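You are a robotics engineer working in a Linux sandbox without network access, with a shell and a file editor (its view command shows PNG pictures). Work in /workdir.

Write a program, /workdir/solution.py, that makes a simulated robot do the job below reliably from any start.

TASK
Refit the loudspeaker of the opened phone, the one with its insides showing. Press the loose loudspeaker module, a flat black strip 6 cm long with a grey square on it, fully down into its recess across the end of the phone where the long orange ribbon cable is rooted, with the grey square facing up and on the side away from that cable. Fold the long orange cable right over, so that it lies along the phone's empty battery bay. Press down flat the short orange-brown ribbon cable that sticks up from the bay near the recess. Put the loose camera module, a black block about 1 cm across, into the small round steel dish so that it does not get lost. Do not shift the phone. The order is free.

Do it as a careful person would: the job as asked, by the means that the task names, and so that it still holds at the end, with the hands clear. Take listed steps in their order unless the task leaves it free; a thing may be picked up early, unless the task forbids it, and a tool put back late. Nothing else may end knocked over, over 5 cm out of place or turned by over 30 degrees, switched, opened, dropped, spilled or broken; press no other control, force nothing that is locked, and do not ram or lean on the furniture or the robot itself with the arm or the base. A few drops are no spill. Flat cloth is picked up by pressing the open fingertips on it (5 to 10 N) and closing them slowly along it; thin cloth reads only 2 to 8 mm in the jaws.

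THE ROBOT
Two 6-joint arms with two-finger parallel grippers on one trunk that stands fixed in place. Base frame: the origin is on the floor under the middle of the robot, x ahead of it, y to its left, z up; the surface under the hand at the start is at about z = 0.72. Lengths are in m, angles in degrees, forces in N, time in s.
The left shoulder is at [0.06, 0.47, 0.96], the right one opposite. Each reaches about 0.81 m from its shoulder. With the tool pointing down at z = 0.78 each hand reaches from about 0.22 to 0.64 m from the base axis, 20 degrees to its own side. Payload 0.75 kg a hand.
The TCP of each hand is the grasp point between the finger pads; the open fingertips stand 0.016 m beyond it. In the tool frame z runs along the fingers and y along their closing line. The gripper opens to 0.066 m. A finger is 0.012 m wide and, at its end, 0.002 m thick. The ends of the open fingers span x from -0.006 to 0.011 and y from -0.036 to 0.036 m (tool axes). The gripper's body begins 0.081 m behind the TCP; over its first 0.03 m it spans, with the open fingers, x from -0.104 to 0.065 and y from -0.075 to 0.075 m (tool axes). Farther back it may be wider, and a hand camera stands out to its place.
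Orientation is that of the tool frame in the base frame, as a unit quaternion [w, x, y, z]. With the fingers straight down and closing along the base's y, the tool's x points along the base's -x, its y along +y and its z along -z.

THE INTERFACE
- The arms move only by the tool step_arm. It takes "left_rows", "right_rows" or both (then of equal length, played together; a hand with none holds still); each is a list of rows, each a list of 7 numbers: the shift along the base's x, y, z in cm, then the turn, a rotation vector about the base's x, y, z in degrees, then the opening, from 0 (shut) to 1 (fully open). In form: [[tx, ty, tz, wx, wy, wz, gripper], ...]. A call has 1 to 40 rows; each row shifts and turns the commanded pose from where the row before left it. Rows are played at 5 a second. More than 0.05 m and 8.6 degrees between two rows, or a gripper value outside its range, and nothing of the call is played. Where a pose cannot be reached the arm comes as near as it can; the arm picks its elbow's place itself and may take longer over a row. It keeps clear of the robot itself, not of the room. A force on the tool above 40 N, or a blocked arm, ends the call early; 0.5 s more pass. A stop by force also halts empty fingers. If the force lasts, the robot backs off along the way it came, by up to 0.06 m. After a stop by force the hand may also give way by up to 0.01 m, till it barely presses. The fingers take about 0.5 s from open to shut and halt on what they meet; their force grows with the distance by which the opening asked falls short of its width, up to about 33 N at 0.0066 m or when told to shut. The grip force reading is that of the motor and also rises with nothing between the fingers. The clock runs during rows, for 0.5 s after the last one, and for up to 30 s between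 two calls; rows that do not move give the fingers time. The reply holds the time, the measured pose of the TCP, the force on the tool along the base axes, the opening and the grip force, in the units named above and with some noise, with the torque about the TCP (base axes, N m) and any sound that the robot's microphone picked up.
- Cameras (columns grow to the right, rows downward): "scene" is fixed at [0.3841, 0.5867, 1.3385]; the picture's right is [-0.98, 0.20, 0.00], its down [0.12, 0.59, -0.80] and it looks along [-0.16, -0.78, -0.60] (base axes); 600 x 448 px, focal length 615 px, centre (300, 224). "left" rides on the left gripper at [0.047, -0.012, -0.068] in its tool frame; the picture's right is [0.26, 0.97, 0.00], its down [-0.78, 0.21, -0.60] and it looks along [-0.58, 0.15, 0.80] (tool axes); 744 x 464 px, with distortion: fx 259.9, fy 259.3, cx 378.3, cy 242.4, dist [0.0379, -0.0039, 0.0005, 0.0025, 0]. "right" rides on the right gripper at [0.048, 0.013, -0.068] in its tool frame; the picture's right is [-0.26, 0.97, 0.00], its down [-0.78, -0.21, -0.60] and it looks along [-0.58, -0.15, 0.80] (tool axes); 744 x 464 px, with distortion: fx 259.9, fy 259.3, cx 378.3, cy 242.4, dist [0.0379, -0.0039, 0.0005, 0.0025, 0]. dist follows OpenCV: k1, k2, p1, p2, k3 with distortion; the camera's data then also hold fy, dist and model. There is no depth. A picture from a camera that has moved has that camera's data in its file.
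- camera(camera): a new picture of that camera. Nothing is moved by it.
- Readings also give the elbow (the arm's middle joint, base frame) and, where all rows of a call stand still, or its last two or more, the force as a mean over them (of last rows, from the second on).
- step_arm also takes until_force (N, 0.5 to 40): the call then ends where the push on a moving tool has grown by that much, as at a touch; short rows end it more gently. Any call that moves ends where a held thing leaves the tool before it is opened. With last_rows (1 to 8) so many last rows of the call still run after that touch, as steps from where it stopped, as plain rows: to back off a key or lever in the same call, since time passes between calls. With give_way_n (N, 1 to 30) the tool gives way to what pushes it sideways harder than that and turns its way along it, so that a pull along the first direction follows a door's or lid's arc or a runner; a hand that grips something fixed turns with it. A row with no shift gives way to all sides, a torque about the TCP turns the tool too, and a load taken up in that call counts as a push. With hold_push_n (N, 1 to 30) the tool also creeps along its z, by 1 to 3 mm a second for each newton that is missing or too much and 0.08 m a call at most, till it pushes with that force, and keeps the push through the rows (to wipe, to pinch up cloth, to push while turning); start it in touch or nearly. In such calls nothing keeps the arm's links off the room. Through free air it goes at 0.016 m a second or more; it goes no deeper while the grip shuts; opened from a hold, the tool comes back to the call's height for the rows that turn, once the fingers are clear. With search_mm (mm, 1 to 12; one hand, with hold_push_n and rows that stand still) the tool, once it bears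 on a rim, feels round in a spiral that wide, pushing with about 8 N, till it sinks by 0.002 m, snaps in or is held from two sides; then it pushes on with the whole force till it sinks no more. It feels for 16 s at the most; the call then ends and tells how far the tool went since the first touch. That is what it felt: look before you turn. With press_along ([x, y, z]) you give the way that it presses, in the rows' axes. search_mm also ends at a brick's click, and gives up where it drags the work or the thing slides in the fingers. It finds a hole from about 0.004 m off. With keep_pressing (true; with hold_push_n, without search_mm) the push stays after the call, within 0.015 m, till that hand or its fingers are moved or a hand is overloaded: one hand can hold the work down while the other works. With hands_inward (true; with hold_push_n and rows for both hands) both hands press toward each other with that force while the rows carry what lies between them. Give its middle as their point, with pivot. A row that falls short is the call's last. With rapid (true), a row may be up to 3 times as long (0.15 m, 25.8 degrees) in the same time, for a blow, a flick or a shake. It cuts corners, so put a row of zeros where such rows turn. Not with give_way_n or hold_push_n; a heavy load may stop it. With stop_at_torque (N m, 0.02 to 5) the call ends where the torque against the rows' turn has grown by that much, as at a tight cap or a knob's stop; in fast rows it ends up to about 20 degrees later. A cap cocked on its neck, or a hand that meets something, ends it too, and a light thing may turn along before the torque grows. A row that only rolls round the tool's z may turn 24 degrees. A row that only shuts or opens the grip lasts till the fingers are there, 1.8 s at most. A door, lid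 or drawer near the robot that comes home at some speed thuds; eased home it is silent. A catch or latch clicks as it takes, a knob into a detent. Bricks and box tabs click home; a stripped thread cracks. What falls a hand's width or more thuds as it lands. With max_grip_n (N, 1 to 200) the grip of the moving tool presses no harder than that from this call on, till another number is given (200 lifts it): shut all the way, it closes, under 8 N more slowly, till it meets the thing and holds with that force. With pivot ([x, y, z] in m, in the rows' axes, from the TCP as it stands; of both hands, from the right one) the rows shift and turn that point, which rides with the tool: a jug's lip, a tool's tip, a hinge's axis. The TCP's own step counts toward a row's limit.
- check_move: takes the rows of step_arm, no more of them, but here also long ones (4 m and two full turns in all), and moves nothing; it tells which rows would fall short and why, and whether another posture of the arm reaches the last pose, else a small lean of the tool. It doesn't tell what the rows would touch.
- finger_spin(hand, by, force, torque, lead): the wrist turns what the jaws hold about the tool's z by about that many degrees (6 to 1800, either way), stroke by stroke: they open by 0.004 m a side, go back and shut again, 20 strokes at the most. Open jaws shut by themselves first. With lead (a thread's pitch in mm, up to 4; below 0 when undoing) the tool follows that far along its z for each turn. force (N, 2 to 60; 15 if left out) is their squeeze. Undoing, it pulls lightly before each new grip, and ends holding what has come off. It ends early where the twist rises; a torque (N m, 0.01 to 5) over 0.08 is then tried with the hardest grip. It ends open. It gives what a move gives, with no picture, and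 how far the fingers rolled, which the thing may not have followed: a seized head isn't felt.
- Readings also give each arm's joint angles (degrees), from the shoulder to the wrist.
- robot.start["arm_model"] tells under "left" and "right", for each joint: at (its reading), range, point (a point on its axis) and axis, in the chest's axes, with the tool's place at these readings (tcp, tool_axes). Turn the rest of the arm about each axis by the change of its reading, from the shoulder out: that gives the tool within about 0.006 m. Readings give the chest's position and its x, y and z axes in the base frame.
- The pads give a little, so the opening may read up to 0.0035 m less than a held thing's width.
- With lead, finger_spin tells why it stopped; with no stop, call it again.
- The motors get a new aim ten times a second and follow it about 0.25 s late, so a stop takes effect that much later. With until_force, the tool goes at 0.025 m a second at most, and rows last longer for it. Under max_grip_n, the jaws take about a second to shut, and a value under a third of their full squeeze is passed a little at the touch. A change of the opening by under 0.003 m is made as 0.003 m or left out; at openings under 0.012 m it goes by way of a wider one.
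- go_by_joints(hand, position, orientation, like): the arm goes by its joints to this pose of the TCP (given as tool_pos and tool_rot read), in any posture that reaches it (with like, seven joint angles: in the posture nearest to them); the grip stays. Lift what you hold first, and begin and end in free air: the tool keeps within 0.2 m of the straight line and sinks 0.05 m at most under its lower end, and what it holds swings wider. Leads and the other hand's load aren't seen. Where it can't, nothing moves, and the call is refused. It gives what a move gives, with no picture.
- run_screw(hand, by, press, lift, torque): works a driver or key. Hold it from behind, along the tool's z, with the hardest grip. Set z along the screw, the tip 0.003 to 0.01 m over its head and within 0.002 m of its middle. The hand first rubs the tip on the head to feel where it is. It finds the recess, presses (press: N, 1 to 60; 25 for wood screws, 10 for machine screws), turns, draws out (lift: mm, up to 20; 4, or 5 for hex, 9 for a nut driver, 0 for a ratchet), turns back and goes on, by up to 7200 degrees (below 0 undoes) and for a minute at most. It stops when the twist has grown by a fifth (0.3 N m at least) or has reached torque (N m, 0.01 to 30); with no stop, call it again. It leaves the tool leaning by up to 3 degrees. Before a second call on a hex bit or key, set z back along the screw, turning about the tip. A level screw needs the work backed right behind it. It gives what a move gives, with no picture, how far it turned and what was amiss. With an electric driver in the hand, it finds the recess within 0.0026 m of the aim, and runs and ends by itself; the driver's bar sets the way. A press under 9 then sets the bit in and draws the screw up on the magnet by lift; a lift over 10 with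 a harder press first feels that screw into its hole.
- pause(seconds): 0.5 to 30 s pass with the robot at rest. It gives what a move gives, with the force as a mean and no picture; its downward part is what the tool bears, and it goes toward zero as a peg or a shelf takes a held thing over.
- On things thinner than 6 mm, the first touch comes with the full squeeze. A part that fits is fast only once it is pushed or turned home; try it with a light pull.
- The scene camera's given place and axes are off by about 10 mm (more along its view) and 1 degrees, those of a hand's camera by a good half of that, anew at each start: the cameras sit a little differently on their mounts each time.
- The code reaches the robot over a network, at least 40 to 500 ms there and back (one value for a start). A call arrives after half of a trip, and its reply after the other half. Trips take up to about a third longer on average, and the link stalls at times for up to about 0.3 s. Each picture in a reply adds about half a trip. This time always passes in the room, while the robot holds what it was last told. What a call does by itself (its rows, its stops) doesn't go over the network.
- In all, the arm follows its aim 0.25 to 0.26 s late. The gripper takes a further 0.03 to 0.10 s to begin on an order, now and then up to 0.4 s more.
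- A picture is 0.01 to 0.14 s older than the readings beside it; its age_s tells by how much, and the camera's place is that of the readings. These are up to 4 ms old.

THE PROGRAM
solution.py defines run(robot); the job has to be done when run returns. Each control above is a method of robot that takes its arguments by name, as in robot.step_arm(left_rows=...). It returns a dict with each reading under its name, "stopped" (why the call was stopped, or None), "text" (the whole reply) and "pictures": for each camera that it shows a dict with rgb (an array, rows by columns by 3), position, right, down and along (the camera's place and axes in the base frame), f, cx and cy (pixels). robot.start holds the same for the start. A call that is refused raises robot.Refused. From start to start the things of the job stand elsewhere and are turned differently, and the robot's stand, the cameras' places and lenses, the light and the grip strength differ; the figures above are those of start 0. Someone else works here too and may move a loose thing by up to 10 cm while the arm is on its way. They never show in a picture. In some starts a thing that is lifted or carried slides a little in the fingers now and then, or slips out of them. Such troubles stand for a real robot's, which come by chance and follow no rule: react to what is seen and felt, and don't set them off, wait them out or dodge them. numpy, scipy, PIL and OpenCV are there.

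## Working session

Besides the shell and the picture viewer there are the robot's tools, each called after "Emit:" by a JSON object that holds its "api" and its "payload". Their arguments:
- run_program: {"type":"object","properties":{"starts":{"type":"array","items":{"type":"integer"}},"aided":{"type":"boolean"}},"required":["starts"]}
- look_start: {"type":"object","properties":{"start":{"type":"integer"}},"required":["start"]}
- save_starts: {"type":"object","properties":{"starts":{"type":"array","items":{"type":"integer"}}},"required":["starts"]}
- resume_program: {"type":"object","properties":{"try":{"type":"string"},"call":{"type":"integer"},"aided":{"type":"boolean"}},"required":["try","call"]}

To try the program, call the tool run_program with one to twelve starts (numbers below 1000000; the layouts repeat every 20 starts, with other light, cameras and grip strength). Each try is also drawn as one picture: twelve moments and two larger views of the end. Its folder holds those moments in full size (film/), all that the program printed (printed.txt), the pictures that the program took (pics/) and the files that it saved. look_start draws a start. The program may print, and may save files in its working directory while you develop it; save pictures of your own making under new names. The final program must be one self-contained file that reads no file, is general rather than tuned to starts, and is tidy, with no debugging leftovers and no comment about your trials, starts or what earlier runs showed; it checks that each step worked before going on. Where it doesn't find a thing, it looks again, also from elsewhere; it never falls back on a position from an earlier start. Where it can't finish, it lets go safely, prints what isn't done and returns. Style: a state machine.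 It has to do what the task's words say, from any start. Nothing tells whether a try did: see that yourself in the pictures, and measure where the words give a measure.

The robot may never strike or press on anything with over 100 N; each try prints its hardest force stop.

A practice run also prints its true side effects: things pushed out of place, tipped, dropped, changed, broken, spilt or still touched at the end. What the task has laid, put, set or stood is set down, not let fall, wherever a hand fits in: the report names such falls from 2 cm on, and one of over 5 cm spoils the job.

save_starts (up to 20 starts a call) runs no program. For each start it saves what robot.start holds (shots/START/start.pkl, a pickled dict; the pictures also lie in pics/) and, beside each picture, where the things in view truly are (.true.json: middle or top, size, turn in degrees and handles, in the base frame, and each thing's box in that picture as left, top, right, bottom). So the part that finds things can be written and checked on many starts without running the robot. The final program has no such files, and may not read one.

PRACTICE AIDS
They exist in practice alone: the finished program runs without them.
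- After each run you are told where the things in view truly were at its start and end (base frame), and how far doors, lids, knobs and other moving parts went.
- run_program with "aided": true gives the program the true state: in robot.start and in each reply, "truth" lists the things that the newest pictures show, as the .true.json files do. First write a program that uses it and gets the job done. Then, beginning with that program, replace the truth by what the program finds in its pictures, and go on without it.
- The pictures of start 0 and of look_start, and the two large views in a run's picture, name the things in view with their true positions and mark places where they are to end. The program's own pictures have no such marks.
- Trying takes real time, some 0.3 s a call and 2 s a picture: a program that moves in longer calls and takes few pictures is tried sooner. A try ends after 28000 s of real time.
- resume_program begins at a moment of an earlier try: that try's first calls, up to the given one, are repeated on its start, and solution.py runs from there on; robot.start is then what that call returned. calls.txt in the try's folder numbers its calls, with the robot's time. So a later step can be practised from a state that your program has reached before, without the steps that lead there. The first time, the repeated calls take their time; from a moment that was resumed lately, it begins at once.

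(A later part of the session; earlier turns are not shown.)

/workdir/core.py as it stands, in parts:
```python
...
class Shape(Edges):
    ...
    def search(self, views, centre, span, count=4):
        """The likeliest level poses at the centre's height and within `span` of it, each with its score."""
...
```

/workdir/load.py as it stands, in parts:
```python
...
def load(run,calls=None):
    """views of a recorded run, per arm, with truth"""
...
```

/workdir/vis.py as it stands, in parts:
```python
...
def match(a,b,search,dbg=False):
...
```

```bash
cd /workdir; python3 sm.py 023
```

```text
023_start41 l:121/0.78 raise_long l:68/0.85 lay_long l:0/0.87 s:53/0.72 lay_short s:4/0.66 pickM dropM dish:88 pickS 
    !pick_speaker: the loudspeaker has been moved
    pickS insertS inspectS  [ 0.1 -0.2 0.8] [-0.1 0.1 0. ] pressS inspectS  [ 0.5 -0.7 0.6] [-0.3 -0.1 0. ] l:-1/0.87 s:4/0.64 dish:89 inspectS  [ 1.1 -0.4 1.7] [-0.1 -0.5 -0.2] DONE
    calls 212
023_start42 l:121/0.79 raise_long l:68/0.67 lay_long l:0/0.87 s:54/0.61 lay_short s:5/0.59 pickM 
    !pick_module: the camera module is not where it was
    dish:0 dish:0 pickM dropM dish:107 pickS insertS inspectS  [-0.1 0.7 1.8] [-0.8 0.2 -1. ] pressS inspectS  [0. 0.4 1.8] [-1.3 0.5 -1.3] l:0/0.87 s:4/0.56 dish:90 inspectS  [0.1 0.4 1.7] [-0.4 0.6 -1.3] DONE
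    calls 226
023_start43 l:121/0.78 raise_long l:70/0.79 lay_long l:0/0.85 s:53/0.79 lay_short s:5/0.81 pickM dropM dish:91 pickS insertS inspectS  [ 0. 0.2 -0.8] [-0. 0.1 -0.1] pressS inspectS  [-0. 0.2 -0.8] [-0.3 0.1 -0.2] l:0/0.85 s:6/0.81 dish:88 inspectS  [ 0.1 0.3 -0.4] [ 0. -0.4 -0. ] DONE
    calls 181
023_start47 l:121/0.78 raise_long l:69/0.7 lay_long l:0/0.87 s:53/0.68 lay_short s:5/0.6 pickM dropM dish:90 pickS insertS inspectS  [0.2 0.1 0.4] [-0.1 -0.5 -0.3] pressS inspectS  [0. 0.2 0.3] [-0.1 0.2 -0.6] l:-1/0.87 s:4/0.63 dish:89 inspectS  [0.1 0.1 0.2] [-0.5 0.2 -0.3] DONE
    calls 289
023_start50 l:122/0.79 raise_long l:69/0.8 lay_long l:1/0.87 s:53/0.71 lay_short s:6/0.78 pickM 
    !pick_module: the camera module has been moved
    pickM dish:0 dish:0 pickM dropM dish:86 pickS insertS inspectS  [-0.1 0. 0.5] [-1.1 0.2 0.1] pressS inspectS  [-0.1 0.1 0.7] [-0.6 0.1 -0.2] l:1/0.87 s:5/0.79 dish:84 inspectS  [-0.1 0.1 0.8] [-0.7 -0. -0.1] DONE
    calls 244
023_start51 l:115/0.68 raise_long l:70/0.77 lay_long l:2/0.87 s:55/0.78 lay_short s:5/0.81 pickM dropM dish:83 pickS insertS inspectS  [ 0. 0.4 -0.1] [-0. 0.6 -0.1] pressS inspectS  [0.1 0.6 0. ] [0.1 0.4 0. ] l:2/0.87 s:6/0.82 dish:84 inspectS  [0.2 0.6 0.2] [0.2 0.3 0.1] DONE
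    calls 193
```

```bash
cd /workdir && grep -v "^   \[call" runs/023_start47/log.txt | cut -c1-150 | head -120; cat dev.py; cat lg.py
```

```text
[0] == survey t=0
[29]   locate phone 12 (array([344.3, -21.5, 719.7]), np.float64(-1.0))
[29]   locate loudspeaker 12 (array([487.8,  56.6, 720. ]), np.float64(1.0))
[29]   locate camera module 12 (array([415.2,  26.6, 720. ]), np.float64(118.0))
[29]   locate dish 12 (array([ 525. , -116.9,  721.8]), np.float64(0.0))
[29] == check_long_cable t=58
[29]   plan ('left', [(-1, 5)])
[33]   spot phone [344.6 -22.5 719.4] -1.0
[33]   plan ('left', [(-1, 5)])
[35]   angle long cable 121.0 0.78
[35] == raise_long_cable t=99
[35]   plan ('right', [(-1, 10), (-1, 10)])
[39]   spot phone [344.6 -22.3 719.4] -1.0
[48] == check_long_cable t=139
[48]   plan ('left', [(-1, 5)])
[52]   spot phone [344.6 -22.5 719.5] -1.0
[52]   plan ('left', [(-1, 5)])
[54]   angle long cable 69.0 0.7
[54] == lay_long_cable t=157
[54]   plan ('left', [(-1, 5), (-1, 5)])
[56]   spot phone [344.6 -22.5 719.4] -1.0
[67]   touch [ 0.2 -1.3  0.3] [-2.7  2.9  6.8]
[69] == check_long_cable t=189
[69]   plan ('left', [(-1, 5)])
[71]   spot phone [344.3 -22.6 719.4] -1.0
[71]   plan ('left', [(-1, 5)])
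[73]   angle long cable 0.0 0.87
[73] == check_short_cable t=194
[73]   plan ('left', [(-1, 5)])
[75]   spot phone [344.4 -22.5 719.4] -1.0
[75]   plan ('left', [(-1, 5)])
[77]   angle short cable 53.0 0.68
[77] == lay_short_cable t=199
[77]   plan ('left', [(-1, 5), (-1, 5)])
[79]   spot phone [344.3 -22.6 719.3] -1.0
[89]   touch [-0.5 -0.  -0. ] [ 1.  -3.8  6.6]
[91] == check_short_cable t=226
[91]   plan ('left', [(-1, 5)])
[93]   spot phone [344.7 -22.4 719.5] -1.0
[93]   plan ('left', [(-1, 5)])
[95]   angle short cable 5.0 0.6
[95] == check_module t=230
[95] == pick_module t=230
[95]   plan ('right', [(118, 20), (120, 20)])
[99]   locate camera module 1 (array([415.1,  26.9, 720. ]), np.float64(120.0))
[99]   spot camera module [415.1  26.9 720. ] 119.7
[103]   locate camera module 1 (array([415.4,  27.5, 719.9]), np.float64(120.0))
[103]   spot camera module [415.4  27.5 719.9] 119.7
[109]   touch [-0.4 -1.4  0.2] [ 8.   7.6 10.1]
[111]   picked 6.8
[111] == drop_module t=265
[111]   plan None
[111]   plan ('right', [(120, 20), (120, 20)])
[113]   spot dish [ 527.1 -115.8  719.8] 0.0
[119]   released
[119] == check_module t=283
[119]   plan ('right', [(0, 5)])
[121]   spot dish [ 527.4 -117.2  721. ] 0.0
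[123]   spot dish [ 527.7 -117.4  720.2] -0.0
[123]   dark spot 90
[123] == check_speaker t=294
[123] == pick_speaker t=294
[123]   plan ('left', [(-89, 5), (-91, 5)])
[128]   spot loudspeaker [487.8  56.6 719.8] 0.6
[133]   spot loudspeaker [488.2  56.9 719.7] 0.5
[145]   touch [-0.1  1.   0.2] [-18.7  16.7  11.6]
[147]   picked 58.2
[147] == insert_speaker t=339
[148]   fit loudspeaker [-0.1 -1.3 -0.8] [-0.7  0.2  0.4] 0.88 1.0
[148]   fit grey square [-0.   0.1  0. ] [ 0.7 -0.  -0. ] 1.0 1.0
[150]   phone [345.3 -21.5 719.5] -0.8
[150]   fit grey square [-0.   0.1 -0. ] [ 0.2 -0.  -0. ] 1.0 1.0
[176]   phone [343.7 -21.5 719.2] -1.5
[176]   fit grey square [0. 0. 0.] [-0.  0. -0.] 1.0 1.0
[186]   phone [343.8 -21.3 719.3] -1.5
[186]   fit grey square [-0.  0. -0.] [ 0.4 -0.  -0. ] 1.0 1.0
[200]   phone [343.3 -21.1 719.2] -1.6
[200]   fit grey square [-0.  -0.   0.1] [-0. -0. -0.] 1.0 1.0
[225]   phone [342.7 -21.2 719.2] -1.9
[225]   fit grey square [ 0. -0.  0.] [-0.2  0.  -0. ] 1.0 0.99
[231]   phone [342.8 -21.  719.4] -1.9
[231]   fit grey square [-0.   0.  -0.1] [-0.1 -0.  -0. ] 1.0 0.99
[233]   released
[233] == check_speaker t=442
[233]   plan ('left', [(-2, 5)])
[235]   spot phone [342.  -22.1 719.4] -2.0
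[235]   fit grey square [0.4 0.5 0.2] [-0.   0.  -0.1] 1.0 1.0
[235]   covered True
[235] == inspect_speaker t=450
[235]   plan ('left', [(88, 5), (88, 5)])
[237]   spot phone [342.1 -22.5 719.3] -2.0
[239]   phone [341.9 -21.8 719.3] -2.0
[239]   fit grey square [0.2 0.1 0.4] [-0.1 -0.5 -0.3] 1.0 1.0
[239]   LIE [0.2 0.1 0.4] [-0.1 -0.5 -0.3]
[239] == press_speaker t=458
[239]   plan ('left', [(-2, 5), (-2, 5)])
[242]   spot phone [342.1 -22.3 719.3] -2.0
[253]   touch [-0.8 -0.5  0.1] [-7.6 11.8 11.4]
[255]   press [342.1 -24.9 725.6] [ 1.  -3.1 25.1]
[257] == check_speaker t=491
[257]   plan ('left', [(-2, 5)])
[259]   spot phone [342.  -22.1 719.5] -2.0
[259]   fit grey square [0.3 0.6 0.2] [-0.   0.   0.3] 1.0 1.0
[259]   covered True
[259] == inspect_speaker t=493
[259]   plan ('left', [(88, 5), (88, 5)])
[261]   spot phone [342.  -22.6 719.4] -2.0
[263]   phone [342.1 -21.7 719.2] -2.0
[263]   fit grey square [0.  0.2 0.3] [-0.1  0.2 -0.6] 1.0 1.0
[263]   LIE [0.  0.2 0.3] [-0.1  0.2 -0.6]
[263] == check_long_cable t=501
[263]   plan ('left', [(-2, 5)])
[266]   spot phone [341.8 -22.1 719.4] -2.0
[266]   plan ('left', [(-2, 5)])
[268]   angle long cable -1.0 0.87
[268] == check_short_cable t=512
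[268]   plan ('left', [(-2, 5)])
[270]   spot phone [342.1 -22.1 719.3] -2.0
[270]   plan ('left', [(-2, 5)])
[272]   angle short cable 4.0 0.63
"""dev only: logging proxy"""
import pickle,sys,traceback,numpy as np
np.set_printoptions(suppress=True,linewidth=200)
SHORT={'old loudspeaker module':'spk','phone speaker seat':'seat','wide orange flat cable':'root','wide cable middle':'mid','wide cable plug':'plug','short brown flat cable':'short','front camera module':'mod','steel screw dish':'dish'}
class Rec:
    def __init__(s,robot): s._r=robot; s.start=robot.start; s.Refused=robot.Refused; s.log=[]; s.seen={}
    def __getattr__(s,name):
        f=getattr(s._r,name)
        def call(**kw):
            r=f(**kw); s.log.append((name,kw,r))
            extra=[l for l in r['text'].split('\n') if not l.startswith(('time_s','left_','right_','chest','taken')) and 'joints allow' not in l]
            if extra or r.get('stopped'): print('   [call %d %s]'%(len(s.log),name),r.get('stopped'),extra)
            s.watch(r)
            return r
        return call
    def watch(s,r):
        out=[]
        for t in r.get('truth') or []:
            k=SHORT.get(t['name'])
            if not k: continue
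            val=t['now'] if 'now' in t else (*(t.get('centre') or t['top']),t.get('yaw'),t.get('tilt'))
            if s.seen.get(k)!=val: out.append(f'{k}={val}'); s.seen[k]=val
        if out: print('   [call %d truth]'%len(s.log),' '.join(out))
    def save(s): pickle.dump(dict(start=s.start,log=s.log),open('rec.pkl','wb'))
class Refused(Exception): pass
class End(BaseException): pass
class Replay:
    """feeds a recorded run back to the program"""
    Refused=Refused
    def __init__(s,run): d=pickle.load(open(run+'/rec.pkl','rb')); s.start=d['start']; s.rec=d['log']; s.n=0
    def __getattr__(s,name):
        if name.startswith('__'): raise AttributeError(name)
        def call(**kw):
            if s.n>=len(s.rec) or s.rec[s.n][0]!=name: raise End(f'replay ends at {s.n}')
            s.n+=1; return s.rec[s.n-1][2]
        return call
import pickle,sys,numpy as np
np.set_printoptions(suppress=True,linewidth=200)
run=sys.argv[1]; a,b=int(sys.argv[2]),int(sys.argv[3])
d=pickle.load(open(f'runs/{run}/rec.pkl','rb'))
for i,(n,kw,r) in enumerate(d['log'],1):
    if not a<=i<=b: continue
    if n=='camera': print(i,'camera',kw); continue
    side='left' if 'left_rows' in kw or kw.get('hand')=='left' else 'right'
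    print(i,n,side,len(kw.get(side+'_rows',[])),'t',r['time_s'],np.round(np.array(r[side+'_tool_pos'])*1000,1),r[side+'_joint angles'],r[side+'_ft_force'],r[side+'_gripper_width'],r[side+'_grip_force'],r['stopped'] or '')
```

```bash
cd /workdir && python3 lg.py 023_start47 145 234 | cut -c1-150; grep "truth" runs/023_start47/log.txt | sed -n '1,200p' | awk -F'call ' '{split($2,a," "); if (a[1]>=145 && a[1]<=240) print}' | cut -c1-200
```

```text
145 step_arm left 2 t 334.6 [485.1  52.7 737.9] [42.5, 64.9, 0.0, 44.0, 6.4, 66.9, 133.5] [-18.7, 16.7, 11.6] 0.0654 0.0 
146 step_arm left 3 t 336.4 [487.   53.  737.8] [42.4, 65.2, 0.0, 43.4, 6.3, 67.2, 133.5] [1.2, -1.7, 9.0] 0.0582 18.9 
147 step_arm left 8 t 338.8 [484.8  55.4 752.3] [42.4, 63.5, 0.0, 43.9, 6.2, 69.2, 133.6] [24.0, -21.9, -6.5] 0.0582 19.3 
148 camera {'camera': 'left'}
149 step_arm left 17 t 343.8 [340.6 -30.  765. ] [59.2, 54.8, 0.0, 58.9, 4.9, 61.0, 148.9] [-4.0, 6.2, -2.8] 0.0582 19.3 
150 camera {'camera': 'left'}
151 step_arm left 7 t 346.6 [340.8 -26.7 750.2] [59.0, 56.1, 0.0, 59.4, 5.0, 59.5, 148.7] [0.5, -2.0, -1.2] 0.0582 19.0 
152 step_arm left 4 t 348.2 [339.8 -24.4 745.6] [59.0, 56.3, 0.0, 60.1, 4.9, 59.0, 148.7] [9.0, -15.3, -2.8] 0.0582 18.8 
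153 step_arm left 4 t 349.8 [338.7 -24.9 747.2] [59.1, 56.2, 0.0, 59.8, 4.9, 59.5, 148.8] [-8.3, 13.4, 0.6] 0.0582 18.9 
154 step_arm left 1 t 350.9 [339.4 -27.1 747.9] [59.2, 56.2, 0.0, 59.6, 5.1, 59.2, 148.8] [5.8, -10.8, -0.9] 0.0582 18.1 
155 step_arm left 1 t 351.9 [339.7 -27.5 747.9] [59.2, 56.2, 0.0, 59.7, 5.0, 59.0, 148.8] [-1.1, 3.8, -1.4] 0.0582 19.0 
156 step_arm left 1 t 352.9 [339.7 -27.5 748. ] [59.2, 56.2, 0.0, 59.7, 5.0, 59.0, 148.8] [-6.3, 11.6, -0.4] 0.0582 19.2 
157 step_arm left 1 t 354.0 [339.9 -27.6 748.2] [59.2, 56.2, 0.0, 59.6, 5.0, 59.0, 148.8] [-5.8, 8.7, -1.2] 0.0582 18.9 
158 step_arm left 1 t 355.0 [340.  -26.7 749.3] [59.1, 56.2, 0.0, 59.4, 4.8, 59.6, 148.8] [-9.1, 14.2, 0.5] 0.0582 19.0 
159 step_arm left 1 t 356.0 [340.4 -27.4 749.8] [59.1, 56.2, 0.0, 59.2, 4.8, 59.6, 148.8] [-9.5, 16.5, 2.0] 0.0582 19.1 
160 step_arm left 4 t 357.6 [340.2 -26.7 749.5] [59.1, 56.2, 0.0, 59.3, 4.9, 59.7, 148.7] [-8.4, 11.2, 1.4] 0.0582 19.1 
161 step_arm left 4 t 359.2 [341.  -26.7 748. ] [59.1, 56.4, 0.0, 59.3, 4.7, 59.5, 148.8] [-3.7, 6.5, -0.3] 0.0582 18.9 
162 step_arm left 1 t 360.2 [340.9 -26.8 748.2] [59.1, 56.4, 0.0, 59.3, 4.7, 59.5, 148.8] [1.7, -0.8, 0.3] 0.0582 18.8 
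163 step_arm left 1 t 361.2 [340.9 -26.9 748.2] [59.1, 56.4, 0.0, 59.3, 4.7, 59.5, 148.8] [1.1, -0.9, -0.3] 0.0582 18.9 
164 step_arm left 1 t 362.2 [339.2 -27.7 748.4] [59.2, 56.4, 0.0, 59.3, 5.1, 59.5, 148.8] [-4.7, 8.8, 0.5] 0.0582 19.6 
165 step_arm left 1 t 363.3 [339.1 -27.8 748.5] [59.2, 56.4, 0.0, 59.2, 5.1, 59.5, 148.8] [-5.0, 8.4, -0.2] 0.0582 19.3 
166 step_arm left 1 t 364.3 [339.4 -27.3 748.6] [59.2, 56.4, 0.0, 59.2, 4.9, 59.7, 148.8] [-3.5, 7.0, -0.5] 0.0582 19.2 
167 step_arm left 1 t 365.3 [339.5 -27.3 748.7] [59.2, 56.4, 0.0, 59.2, 4.9, 59.7, 148.8] [-6.4, 12.0, 0.9] 0.0582 18.6 
168 step_arm left 1 t 366.3 [339.6 -27.4 748.8] [59.2, 56.4, 0.0, 59.1, 4.9, 59.7, 148.8] [-0.2, 0.7, -0.7] 0.0582 19.1 
169 step_arm left 1 t 367.3 [339.6 -27.4 748.7] [59.2, 56.4, 0.0, 59.1, 4.9, 59.7, 148.8] [-0.4, 2.1, 1.4] 0.0582 18.7 
170 step_arm left 1 t 368.4 [340.4 -26.8 748.6] [59.2, 56.4, 0.0, 59.1, 4.6, 59.7, 149.2] [-8.8, 14.7, 1.5] 0.0582 18.7 
171 step_arm left 1 t 369.4 [341.1 -27.4 748.7] [59.2, 56.4, 0.0, 59.1, 4.6, 59.5, 149.2] [3.3, -7.7, 0.6] 0.0582 19.0 
172 step_arm left 1 t 370.4 [341.1 -27.3 748.6] [59.2, 56.4, 0.0, 59.1, 4.6, 59.5, 149.2] [-1.7, 1.2, 1.7] 0.0582 19.6 
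173 step_arm left 1 t 371.4 [340.5 -26.8 748.5] [59.2, 56.4, 0.0, 59.2, 4.7, 59.6, 148.8] [-6.5, 9.5, 1.5] 0.0582 19.2 
174 step_arm left 1 t 372.4 [340.5 -26.8 748.5] [59.1, 56.4, 0.0, 59.1, 4.7, 59.6, 148.8] [-4.1, 8.1, 3.0] 0.0582 19.0 
175 step_arm left 1 t 373.4 [340.5 -26.9 748.5] [59.1, 56.4, 0.0, 59.1, 4.7, 59.6, 148.8] [-3.9, 7.0, 1.9] 0.0582 19.2 
176 camera {'camera': 'left'}
177 step_arm left 4 t 375.6 [337.9 -27.5 749.8] [59.3, 55.8, 0.0, 60.1, 5.2, 58.9, 147.8] [-2.2, 4.1, -2.4] 0.0582 19.0 
178 step_arm left 4 t 377.2 [338.4 -26.3 749. ] [59.2, 56.1, 0.0, 59.7, 4.8, 59.5, 148.4] [-2.0, 2.8, 0.7] 0.0582 18.7 
179 step_arm left 1 t 378.2 [338.5 -26.4 749.1] [59.2, 56.1, 0.0, 59.7, 4.8, 59.4, 148.4] [-4.0, 6.6, 2.2] 0.0582 19.0 
180 step_arm left 4 t 379.8 [339.9 -28.2 747.2] [59.2, 56.7, 0.0, 58.8, 4.9, 59.6, 148.4] [-8.8, 12.3, 1.0] 0.0582 18.5 
181 step_arm left 1 t 380.8 [340.  -28.4 747.4] [59.2, 56.7, 0.0, 58.8, 4.9, 59.6, 148.4] [2.1, -4.6, -0.9] 0.0582 19.1 
182 step_arm left 1 t 381.8 [338.4 -26.4 747. ] [59.2, 56.7, 0.0, 58.9, 4.9, 60.2, 148.4] [-8.7, 14.5, -0.1] 0.0582 18.9 
183 step_arm left 1 t 382.9 [338.3 -27.8 747. ] [59.2, 56.7, 0.0, 58.9, 5.2, 59.8, 148.3] [8.1, -14.0, -1.5] 0.0582 19.4 
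184 step_arm left 1 t 383.9 [338.3 -27.8 747. ] [59.2, 56.7, 0.0, 58.9, 5.2, 59.8, 148.3] [3.3, -7.4, -1.8] 0.0582 19.4 
185 step_arm left 1 t 385.0 [338.6 -27.2 749. ] [59.2, 56.7, 0.0, 58.5, 5.0, 60.5, 148.2] [-9.3, 15.5, 0.7] 0.0582 19.1 
186 camera {'camera': 'left'}
187 step_arm left 1 t 386.5 [338.7 -27.4 749.3] [59.2, 56.7, 0.0, 58.5, 5.0, 60.6, 148.2] [-6.1, 10.7, -0.1] 0.0582 19.4 
188 step_arm left 4 t 388.1 [339.4 -28.3 746.7] [59.2, 56.7, 0.0, 59.0, 5.0, 59.4, 148.2] [8.1, -12.1, -3.6] 0.0582 18.6 
189 step_arm left 1 t 389.1 [338.3 -26.4 745.9] [59.2, 56.6, 0.0, 59.2, 5.0, 59.8, 148.2] [-2.2, 3.6, -4.8] 0.0582 18.8 
190 step_arm left 4 t 390.7 [338.6 -27.9 747.6] [59.3, 56.5, 0.0, 59.3, 5.0, 59.4, 148.2] [11.9, -17.9, -5.0] 0.0582 19.0 
191 step_arm left 1 t 391.7 [338.4 -27.7 747.3] [59.3, 56.4, 0.0, 59.4, 5.0, 59.3, 148.2] [9.9, -17.6, -4.9] 0.0582 18.5 
192 step_arm left 1 t 392.8 [339.3 -26.6 746.7] [59.3, 56.4, 0.0, 59.5, 4.6, 59.3, 148.7] [3.8, -6.6, -4.5] 0.0582 19.1 
193 step_arm left 1 t 393.8 [338.8 -26.8 746.8] [59.3, 56.4, 0.0, 59.5, 4.7, 59.3, 148.7] [5.8, -11.6, -5.8] 0.0582 19.0 
194 step_arm left 1 t 394.8 [338.3 -25.8 745.4] [59.3, 56.4, 0.0, 59.8, 4.8, 59.2, 148.4] [12.4, -19.7, -5.8] 0.0582 19.0 
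195 step_arm left 4 t 396.4 [338.8 -27.  748. ] [59.2, 56.3, 0.0, 59.5, 4.9, 59.4, 148.2] [-1.7, 4.5, -3.9] 0.0582 19.0 
196 step_arm left 1 t 397.4 [339.  -27.2 748.4] [59.2, 56.3, 0.0, 59.4, 4.9, 59.4, 148.2] [-3.2, 6.4, -3.7] 0.0582 18.5 
197 step_arm left 1 t 398.5 [339.2 -27.3 748.4] [59.2, 56.3, 0.0, 59.4, 4.9, 59.4, 148.2] [2.7, -3.2, -3.3] 0.0582 18.6 
198 step_arm left 1 t 399.5 [338.8 -27.6 748.6] [59.2, 56.3, 0.0, 59.4, 5.1, 59.4, 148.1] [5.2, -11.8, -4.2] 0.0582 19.2 
199 step_arm left 1 t 400.5 [338.9 -26.8 748.7] [59.1, 56.3, 0.0, 59.4, 5.2, 59.7, 148.0] [-1.5, 0.9, -2.7] 0.0582 18.9 
200 camera {'camera': 'left'}
201 step_arm left 1 t 402.1 [339.  -26.8 749. ] [59.1, 56.2, 0.0, 59.4, 5.2, 59.7, 148.0] [-0.5, 0.8, -2.6] 0.0582 19.4 
202 step_arm left 1 t 403.1 [338.7 -26.4 748.9] [59.1, 56.2, 0.0, 59.4, 5.2, 59.8, 148.0] [-3.1, 6.8, -1.2] 0.0582 19.5 
203 step_arm left 1 t 404.1 [338.7 -26.5 749.1] [59.1, 56.2, 0.0, 59.4, 5.2, 59.8, 148.0] [5.4, -8.6, -2.4] 0.0582 18.6 
204 step_arm left 4 t 405.7 [337.9 -26.3 745.7] [59.3, 56.2, 0.0, 60.2, 4.9, 58.7, 148.1] [11.7, -17.9, -4.3] 0.0582 18.8 
205 step_arm left 4 t 407.3 [337.6 -26.6 748.3] [59.3, 55.8, 0.0, 60.4, 5.0, 58.6, 148.1] [9.7, -18.3, -5.2] 0.0582 18.9 
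206 step_arm left 1 t 408.3 [337.6 -26.6 748.2] [59.3, 55.8, 0.0, 60.5, 5.0, 58.5, 148.1] [10.2, -17.1, -3.9] 0.0582 19.2 
207 step_arm left 1 t 409.4 [338.2 -25.5 747.9] [59.3, 55.8, 0.0, 60.5, 4.7, 58.7, 148.1] [-3.4, 5.6, -2.9] 0.0582 19.2 
208 step_arm left 1 t 410.4 [338.1 -25.4 748.2] [59.3, 55.8, 0.0, 60.5, 4.6, 58.9, 148.2] [-5.5, 9.4, -1.9] 0.0582 19.2 
209 step_arm left 1 t 411.5 [337.7 -26.3 748.9] [59.3, 55.8, 0.0, 60.4, 5.2, 58.8, 148.2] [2.5, -4.0, -2.4] 0.0582 18.8 
210 step_arm left 1 t 412.6 [338.4 -27.4 750.2] [59.2, 55.7, 0.0, 60.2, 5.1, 58.8, 148.2] [-6.8, 10.4, -0.3] 0.0582 18.9 
211 step_arm left 4 t 414.2 [338.2 -25.6 748.3] [59.3, 56.0, 0.0, 60.1, 4.8, 59.3, 148.0] [-5.7, 9.5, -0.7] 0.0582 19.5 
212 step_arm left 1 t 415.2 [338.1 -25.5 748.4] [59.3, 56.0, 0.0, 60.0, 4.8, 59.3, 148.0] [-7.1, 12.8, -0.2] 0.0582 19.0 
213 step_arm left 1 t 416.2 [338.3 -26.1 748.8] [59.3, 56.0, 0.0, 59.9, 4.8, 59.3, 148.5] [-9.3, 14.9, 0.7] 0.0582 19.3 
214 step_arm left 1 t 417.3 [338.4 -26.4 749.1] [59.3, 56.0, 0.0, 59.9, 4.8, 59.3, 148.5] [-7.2, 13.2, 1.2] 0.0582 18.7 
215 step_arm left 4 t 418.9 [336.7 -25.4 746. ] [59.3, 56.3, 0.0, 59.9, 5.0, 59.4, 148.5] [-3.0, 4.8, -0.3] 0.0582 19.0 
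216 step_arm left 4 t 420.6 [338.5 -27.6 748.3] [59.3, 56.0, 0.0, 59.9, 5.0, 58.8, 148.1] [3.1, -6.0, -4.5] 0.0582 18.9 
217 step_arm left 1 t 421.6 [338.6 -27.6 748.4] [59.3, 56.0, 0.0, 60.0, 4.9, 58.8, 148.1] [10.9, -17.3, -4.9] 0.0582 19.0 
218 step_arm left 1 t 422.6 [337.7 -26.4 748.5] [59.3, 56.0, 0.0, 60.0, 4.9, 59.2, 148.1] [5.8, -11.8, -4.2] 0.0582 19.3 
219 step_arm left 1 t 423.7 [337.7 -26.1 748.6] [59.3, 56.0, 0.0, 60.0, 4.9, 59.3, 148.1] [-1.0, -0.4, -4.2] 0.0582 19.3 
220 step_arm left 1 t 424.8 [337.7 -26.2 748.9] [59.3, 56.0, 0.0, 60.0, 4.9, 59.3, 148.1] [3.2, -3.9, -2.3] 0.0582 18.6 
221 step_arm left 1 t 425.8 [337.9 -26.3 749. ] [59.3, 56.0, 0.0, 60.0, 4.9, 59.3, 148.1] [0.7, -2.4, -1.5] 0.0582 19.1 
222 step_arm left 1 t 426.9 [338.  -26.4 749.1] [59.3, 55.9, 0.0, 60.0, 4.9, 59.2, 148.1] [1.5, -1.6, -1.2] 0.0582 19.0 
223 step_arm left 4 t 428.5 [337.9 -26.2 746.6] [59.3, 56.2, 0.0, 60.1, 4.9, 58.9, 148.1] [0.9, -1.5, 0.1] 0.0582 19.2 
224 step_arm left 1 t 429.5 [337.9 -26.2 746.7] [59.3, 56.2, 0.0, 60.1, 4.9, 58.9, 148.1] [-2.4, 3.4, -0.3] 0.0582 19.1 
225 camera {'camera': 'left'}
226 step_arm left 4 t 431.9 [336.  -27.5 746.9] [59.4, 56.1, 0.0, 60.0, 5.2, 59.0, 147.8] [9.4, -13.4, -4.6] 0.0582 18.8 
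227 step_arm left 1 t 432.9 [335.9 -27.5 747. ] [59.4, 56.1, 0.0, 60.1, 5.2, 59.0, 147.8] [6.2, -10.2, -3.9] 0.0582 18.5 
228 step_arm left 1 t 433.9 [337.1 -26.7 747.3] [59.4, 56.1, 0.0, 60.1, 4.8, 59.0, 147.8] [4.5, -8.4, -3.4] 0.0582 19.5 
229 step_arm left 1 t 434.9 [337.5 -26.3 747.8] [59.4, 56.0, 0.0, 60.0, 4.6, 59.2, 148.2] [-5.0, 8.1, -4.7] 0.0582 19.0 
230 step_arm left 1 t 435.9 [337.7 -26.4 748.5] [59.4, 56.0, 0.0, 59.9, 4.6, 59.2, 148.2] [-3.0, 4.2, -3.1] 0.0582 18.8 
231 camera {'camera': 'left'}
232 step_arm left 3 t 438.1 [338.1 -26.8 749.1] [59.4, 56.0, 0.0, 59.9, 4.5, 59.2, 148.2] [3.2, -4.6, -4.6] 0.066 0.0 
233 step_arm left 14 t 441.7 [335.9 -17.5 865.2] [59.0, 44.1, 0.0, 59.5, 4.4, 71.7, 148.5] [-5.2, 7.9, -5.1] 0.066 0.0 
234 step_arm left 39 t 450.4 [329.3  24.3 863.4] [59.6, 36.1, 0.0, 74.4, -2.3, 65.3, -118.5] [-0.2, 1.7, -2.7] 0.066 0.1 
   [call 146 truth] spk=(0.489, 0.05, 0.722, -90.0, 0)
   [call 147 truth] spk=(0.487, 0.053, 0.736, -90.0, 1)
   [call 149 truth] spk=(0.343, -0.032, 0.748, -92.0, 0)
   [call 150 truth] spk=(0.343, -0.031, 0.749, -92.0, 0)
   [call 151 truth] spk=(0.343, -0.028, 0.733, -92.0, 1)
   [call 152 truth] spk=(0.342, -0.026, 0.729, -92.0, 1)
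   [call 153 truth] spk=(0.341, -0.026, 0.73, -92.0, 1) seat=(0.34, -0.028, 0.722, -92.0, None)
   [call 154 truth] spk=(0.342, -0.029, 0.731, -92.0, 0)
   [call 158 truth] spk=(0.343, -0.028, 0.732, -92.0, 1)
   [call 159 truth] spk=(0.343, -0.029, 0.733, -92.0, 1)
   [call 160 truth] spk=(0.343, -0.028, 0.732, -92.0, 1)
   [call 161 truth] spk=(0.343, -0.028, 0.731, -92.0, 1)
   [call 164 truth] spk=(0.342, -0.029, 0.731, -92.0, 0)
   [call 165 truth] spk=(0.342, -0.029, 0.732, -92.0, 0)
   [call 166 truth] spk=(0.342, -0.029, 0.732, -92.0, 1)
   [call 170 truth] spk=(0.343, -0.028, 0.732, -91.0, 1)
   [call 171 truth] spk=(0.344, -0.029, 0.732, -91.0, 1)
   [call 173 truth] spk=(0.343, -0.028, 0.731, -92.0, 1)
   [call 174 truth] spk=(0.343, -0.028, 0.732, -92.0, 1)
   [call 177 truth] spk=(0.34, -0.029, 0.733, -93.0, 0)
   [call 178 truth] spk=(0.341, -0.028, 0.732, -92.0, 1)
   [call 180 truth] spk=(0.342, -0.03, 0.73, -92.0, 1)
   [call 182 truth] spk=(0.341, -0.028, 0.73, -92.0, 1)
   [call 183 truth] spk=(0.341, -0.029, 0.73, -92.0, 1)
   [call 185 truth] spk=(0.341, -0.029, 0.732, -92.0, 1)
   [call 188 truth] spk=(0.342, -0.03, 0.73, -92.0, 1)
   [call 189 truth] spk=(0.341, -0.028, 0.729, -92.0, 1)
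   [call 190 truth] spk=(0.341, -0.03, 0.731, -92.0, 1)
   [call 191 truth] spk=(0.341, -0.029, 0.73, -92.0, 1)
   [call 192 truth] spk=(0.342, -0.028, 0.73, -92.0, 1)
   [call 193 truth] spk=(0.341, -0.028, 0.73, -92.0, 1)
   [call 194 truth] spk=(0.341, -0.027, 0.729, -92.0, 1)
   [call 195 truth] spk=(0.341, -0.028, 0.731, -92.0, 1)
   [call 196 truth] spk=(0.341, -0.029, 0.731, -92.0, 1)
   [call 198 truth] spk=(0.341, -0.029, 0.732, -92.0, 0)
   [call 199 truth] spk=(0.341, -0.028, 0.732, -92.0, 1)
   [call 204 truth] spk=(0.34, -0.028, 0.729, -92.0, 1)
   [call 205 truth] spk=(0.34, -0.028, 0.731, -92.0, 0) seat=(0.339, -0.028, 0.722, -93.0, None)
   [call 207 truth] spk=(0.341, -0.027, 0.731, -93.0, 1)
   [call 209 truth] spk=(0.34, -0.028, 0.732, -92.0, 0)
   [call 210 truth] spk=(0.341, -0.029, 0.733, -92.0, 0)
   [call 211 truth] spk=(0.34, -0.027, 0.731, -93.0, 1)
   [call 213 truth] spk=(0.341, -0.027, 0.732, -92.0, 1)
   [call 214 truth] spk=(0.341, -0.028, 0.732, -92.0, 1)
   [call 215 truth] spk=(0.339, -0.027, 0.729, -92.0, 1)
   [call 216 truth] spk=(0.341, -0.029, 0.731, -92.0, 0)
   [call 217 truth] spk=(0.341, -0.029, 0.731, -92.0, 1)
   [call 218 truth] spk=(0.34, -0.028, 0.731, -92.0, 1)
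   [call 219 truth] spk=(0.34, -0.028, 0.732, -92.0, 1)
   [call 223 truth] spk=(0.34, -0.028, 0.73, -93.0, 1)
   [call 226 truth] spk=(0.338, -0.029, 0.73, -93.0, 0)
   [call 228 truth] spk=(0.339, -0.028, 0.73, -93.0, 1)
   [call 229 truth] spk=(0.34, -0.028, 0.731, -93.0, 1)
   [call 232 truth] spk=(0.34, -0.028, 0.724, -93.0, 0)
```

```bash
cd /workdir && grep -h -E "^   \[call" runs/02[0-3]*/log.txt | grep -v " truth\]" | sed -E 's/\[call [0-9]+ //' | cut -c1-140 | sed -E 's/[0-9]+/N/g' | sort | uniq -c | sort -rn | head -20
grep -l -E "left the|slipped|no longer" runs/02[0-3]*/log.txt
python3 - <<'E'
import glob,re,numpy as np
for d in sorted(glob.glob('runs/02[1-3]*')):
    L=open(d+'/log.txt').read().split('\n'); st=None; out=[]; n0=None
    for l in L:
        m=re.match(r'\[(\d+)\] == (\w+)',l)
        if m:
            if st=='insert_speaker': out.append('ins%d'%(int(m[1])-n0))
            st=m[2]; n0=int(m[1])
        m=re.search(r'touch \[([^\]]*)\]',l)
        if m: out.append(st[:6]+':'+m[1].split()[2])
    print(d[5:],' '.join(out))
E
```

```text
    247    step_arm] None ['stops so far: N, the hardest at N N']
     49    step_arm] None ['right hand out of reach, approached as far as the arm can: row N (row N: joint N at its end (N is at the shoulder); shor
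      8    step_arm] None ['right hand out of reach, approached as far as the arm can: row N (row N: the arm is stretched; short by N.N m and N.N 
      5    go_by_joints] None ['stops so far: N, the hardest at N N']
      3    step_arm] stopped in row N (left hand): the force on the tool passed its limit at N N (the readings are from after the stop); the comman
      3    step_arm] None ['right hand out of reach, approached as far as the arm can: row N (row N: joint N at its end (N is at the shoulder); sh
      2    step_arm] stopped in row N (right hand): the held thing left the tool; the commanded pose is now the measured one ['stopped in row N (rig
      2    step_arm] None ['right hand out of reach, approached as far as the arm can: row N (row N: the arm is stretched; short by N.N m and N.
      2    step_arm] None ['right hand out of reach, approached as far as the arm can: row N (row N: joint N, N at its end (N is at the shoulder); s
      2    step_arm] None ["right hand out of reach, approached as far as the arm can: row N (row N: the arm can't take that pose from this postur
      1    step_arm] stopped in row N (right hand): the force on the tool passed its limit at N N (the readings are from after the stop); the comma
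      1    step_arm] None ['right hand out of reach, approached as far as the arm can: row N (row N: the arm is stretched; short by N.N m and N.N d
      1    step_arm] None ["right hand out of reach, approached as far as the arm can: row N (row N: the arm can't take that pose from this posture;
runs/021_start38/log.txt
runs/022_start47/log.txt
021_start25 lay_lo:-0.6 lay_sh:-1.2 pick_m:-0.4 pick_s:-0.5 ins55 pick_s:-0.3 ins11 press_:-0.2
021_start33 lay_lo:0.7 lay_sh:0. pick_m:0. pick_s:0.5 ins10 press_:0.7
021_start36 lay_lo:-0.9 lay_sh:-1.3 pick_m:-0.8 pick_s:-0.7 ins23 press_:-0.2
021_start38 lay_lo:0.3 lay_sh:0.4 pick_m:-0.1 pick_m:-0. pick_s:0.3 ins19 press_:0.7
022_start40 lay_lo:0.3 lay_sh:-0.2 pick_m:0.1 pick_s:0.3 ins62 press_:1.3
022_start41 lay_lo:0.8 lay_sh:0.7 pick_m:1.1 pick_s:1.3 ins28 press_:1.5 press_:1.4 press_:1.4 press_:1.3 press_:1.2
022_start42 lay_lo:0.9 lay_sh:1.2 pick_m:1.1 pick_s:1.5 ins76
022_start43 lay_lo:-0.5 lay_sh:-0.9 pick_m:-0.3 pick_s:-0.7 ins71 pick_s:-0.6 ins98 pick_s:-0.5 ins61 press_:-0.5
022_start44 lay_lo:-0.9 lay_sh:-1.3 pick_m:-0.1 pick_s:-0.5 ins31 press_:0.
022_start46 lay_lo:-0. lay_sh:-0.7 pick_m:0. pick_m:0.2 pick_s:-0. ins20 press_:0.4
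022_start47 lay_lo:-0.1 lay_sh:-0.4 pick_m:-0. pick_m:-0.2 pick_m:0.1 pick_m:-0.3 pick_m:-0.1 pick_m:0.1 pick_s:0.3 ins28 press_:0.6
022_start48 lay_lo:-0.6 lay_sh:-0.8 pick_m:0.2 pick_s:-0. ins16 press_:1.7
022_start50 lay_lo:0.8 lay_sh:0.7 pick_m:-0.7 pick_m:0.7 pick_s:-0. ins120 pick_s:-0.1 ins82 pick_s:0.2 ins109 pick_s:0.1 ins63 pick_s:0.3 ins89 pick_s:0.1 ins103 pick_s:0.3 ins128 pick_s:0.1 ins130
022_start51 lay_lo:0.2 lay_sh:0.6 pick_m:-0.1 pick_s:-0.4 ins68 pick_s:-0.4 ins106 pick_s:-0. ins152 pick_s:-0.3 ins77 pick_s:-0.2 ins113 pick_s:-0.3 ins101 pick_s:-0.4 ins133 pick_s:-0. ins93
023_start41 lay_lo:0.8 lay_sh:0.6 pick_m:0.6 pick_s:1.5 ins22 press_:1.5
023_start42 lay_lo:1.3 lay_sh:1.2 pick_m:1.6 pick_s:1.8 ins19 press_:1.7
023_start43 lay_lo:-0.8 lay_sh:-0.6 pick_m:0.2 pick_s:-0.4 ins15 press_:0.
023_start47 lay_lo:0.3 lay_sh:-0. pick_m:0.2 pick_s:0.2 ins86 press_:0.1
023_start50 lay_lo:3.8 lay_sh:0.3 pick_m:-0.7 pick_m:0.9 pick_s:0.3 ins9 press_:1.4
023_start51 lay_lo:0.4 lay_sh:0.3 pick_m:0.3 pick_s:-0.1 ins11 press_:0.7
```

```bash
cd /workdir && grep -n -B3 -A1 "touch" runs/023_start50/log.txt | grep -v truth | head -8 | cut -c1-150; python3 - <<'E'
import glob,re,pickle,numpy as np
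np.set_printoptions(suppress=True,linewidth=200)
for d in sorted(glob.glob('runs/023*')):
    log=pickle.load(open(d+'/rec.pkl','rb'))['log']
    for l in open(d+'/log.txt'):
        m=re.match(r'\[(\d+)\]   touch \[([^\]]*)\]',l)
        if not m: continue
        n=int(m[1]); side='left' if 'left_rows' in log[n-1][1] else 'right'
        k=n
        while len(log[k-1][1].get(side+'_rows',[]))==2: k-=1
        seq=[log[i-1][2] for i in range(k,n+1)]
        z=np.array([r[side+'_tool_pos'][2] for r in seq])*1000
        print(d[-2:],n,m[2].split()[2],'dz',(z-z[-1]).round(1),'fz',[r[side+'_ft_force'][2] for r in seq])
E
```

```text
23-[44]   plan ('right', [(-2, 5), (-2, 5)])
24-[46]   spot phone [338.3 -79.3 719.3] -1.7
26:[53]   touch [-0.  -0.8  3.8] [-0.2  0.7 -5.4]
27-[55] == check_long_cable t=126
--
43:[72]   touch [0.  0.6 0.3] [-0.5 -1.2  8.4]
44-[74] == check_short_cable t=155
--
41 56 0.8 dz [0.2 0. ] fz [5.4, 7.2]
41 75 0.6 dz [1.2 0.2 0. ] fz [5.6, 8.4, 12.7]
41 94 0.6 dz [0.5 0.1 0. ] fz [4.2, 8.5, 10.3]
41 133 1.5 dz [3.8 0.1 0. ] fz [4.4, 9.0, 10.6]
41 176 1.5 dz [0.2 0. ] fz [4.9, 8.1]
42 65 1.3 dz [0.2 0. ] fz [6.9, 9.1]
42 86 1.2 dz [ 0.2 -0.1  0. ] fz [5.3, 10.1, 9.9]
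42 125 1.6 dz [0.1 0. ] fz [7.7, 8.3]
42 151 1.8 dz [-0.1  0. ] fz [7.4, 10.7]
42 187 1.7 dz [0.3 0.  0. ] fz [5.2, 8.8, 9.4]
43 56 -0.8 dz [2.4 0.  0. ] fz [3.4, 6.6, 9.7]
43 75 -0.6 dz [1.3 0.2 0. ] fz [4.4, 6.1, 8.6]
43 90 0.2 dz [0. 0.] fz [8.0, 8.9]
43 116 -0.4 dz [ 1.  -0.1  0. ] fz [5.6, 7.0, 9.0]
43 147 0. dz [1.9 0.1 0. ] fz [5.1, 4.0, 8.7]
47 67 0.3 dz [0.5 0.2 0. ] fz [5.0, 6.1, 6.8]
47 89 -0. dz [0.1 0. ] fz [5.0, 6.6]
47 109 0.2 dz [0.1 0. ] fz [7.5, 10.1]
47 145 0.2 dz [ 0.2 -0.1  0. ] fz [4.9, 8.5, 11.6]
47 253 0.1 dz [2.2 1.7 0.1 0. ] fz [3.5, 4.8, 7.1, 11.4]
50 53 3.8 dz [-0.6  0. ] fz [-8.2, -5.4]
50 72 0.3 dz [0.7 0.2 0. ] fz [4.6, 6.0, 8.4]
50 106 -0.7 dz [5.3 0.1 0. ] fz [3.8, 7.4, 8.6]
50 151 0.9 dz [0.1 0. ] fz [4.8, 7.3]
50 180 0.3 dz [0.1 0. ] fz [6.7, 6.0]
50 211 1.4 dz [2.7 0.8 0.1 0. ] fz [6.3, 5.7, 6.6, 9.2]
51 55 0.4 dz [ 1.   0.5  0.2 -0.2  0. ] fz [-8.0, -6.1, -4.9, -0.9, 1.1]
51 77 0.3 dz [1.4 0.3 0.  0. ] fz [4.8, 6.1, 11.0, 13.8]
51 101 0.3 dz [0. 0.] fz [7.7, 6.0]
51 125 -0.1 dz [0.1 0. ] fz [4.9, 6.5]
51 157 0.7 dz [0.2 0. ] fz [7.6, 11.0]
```

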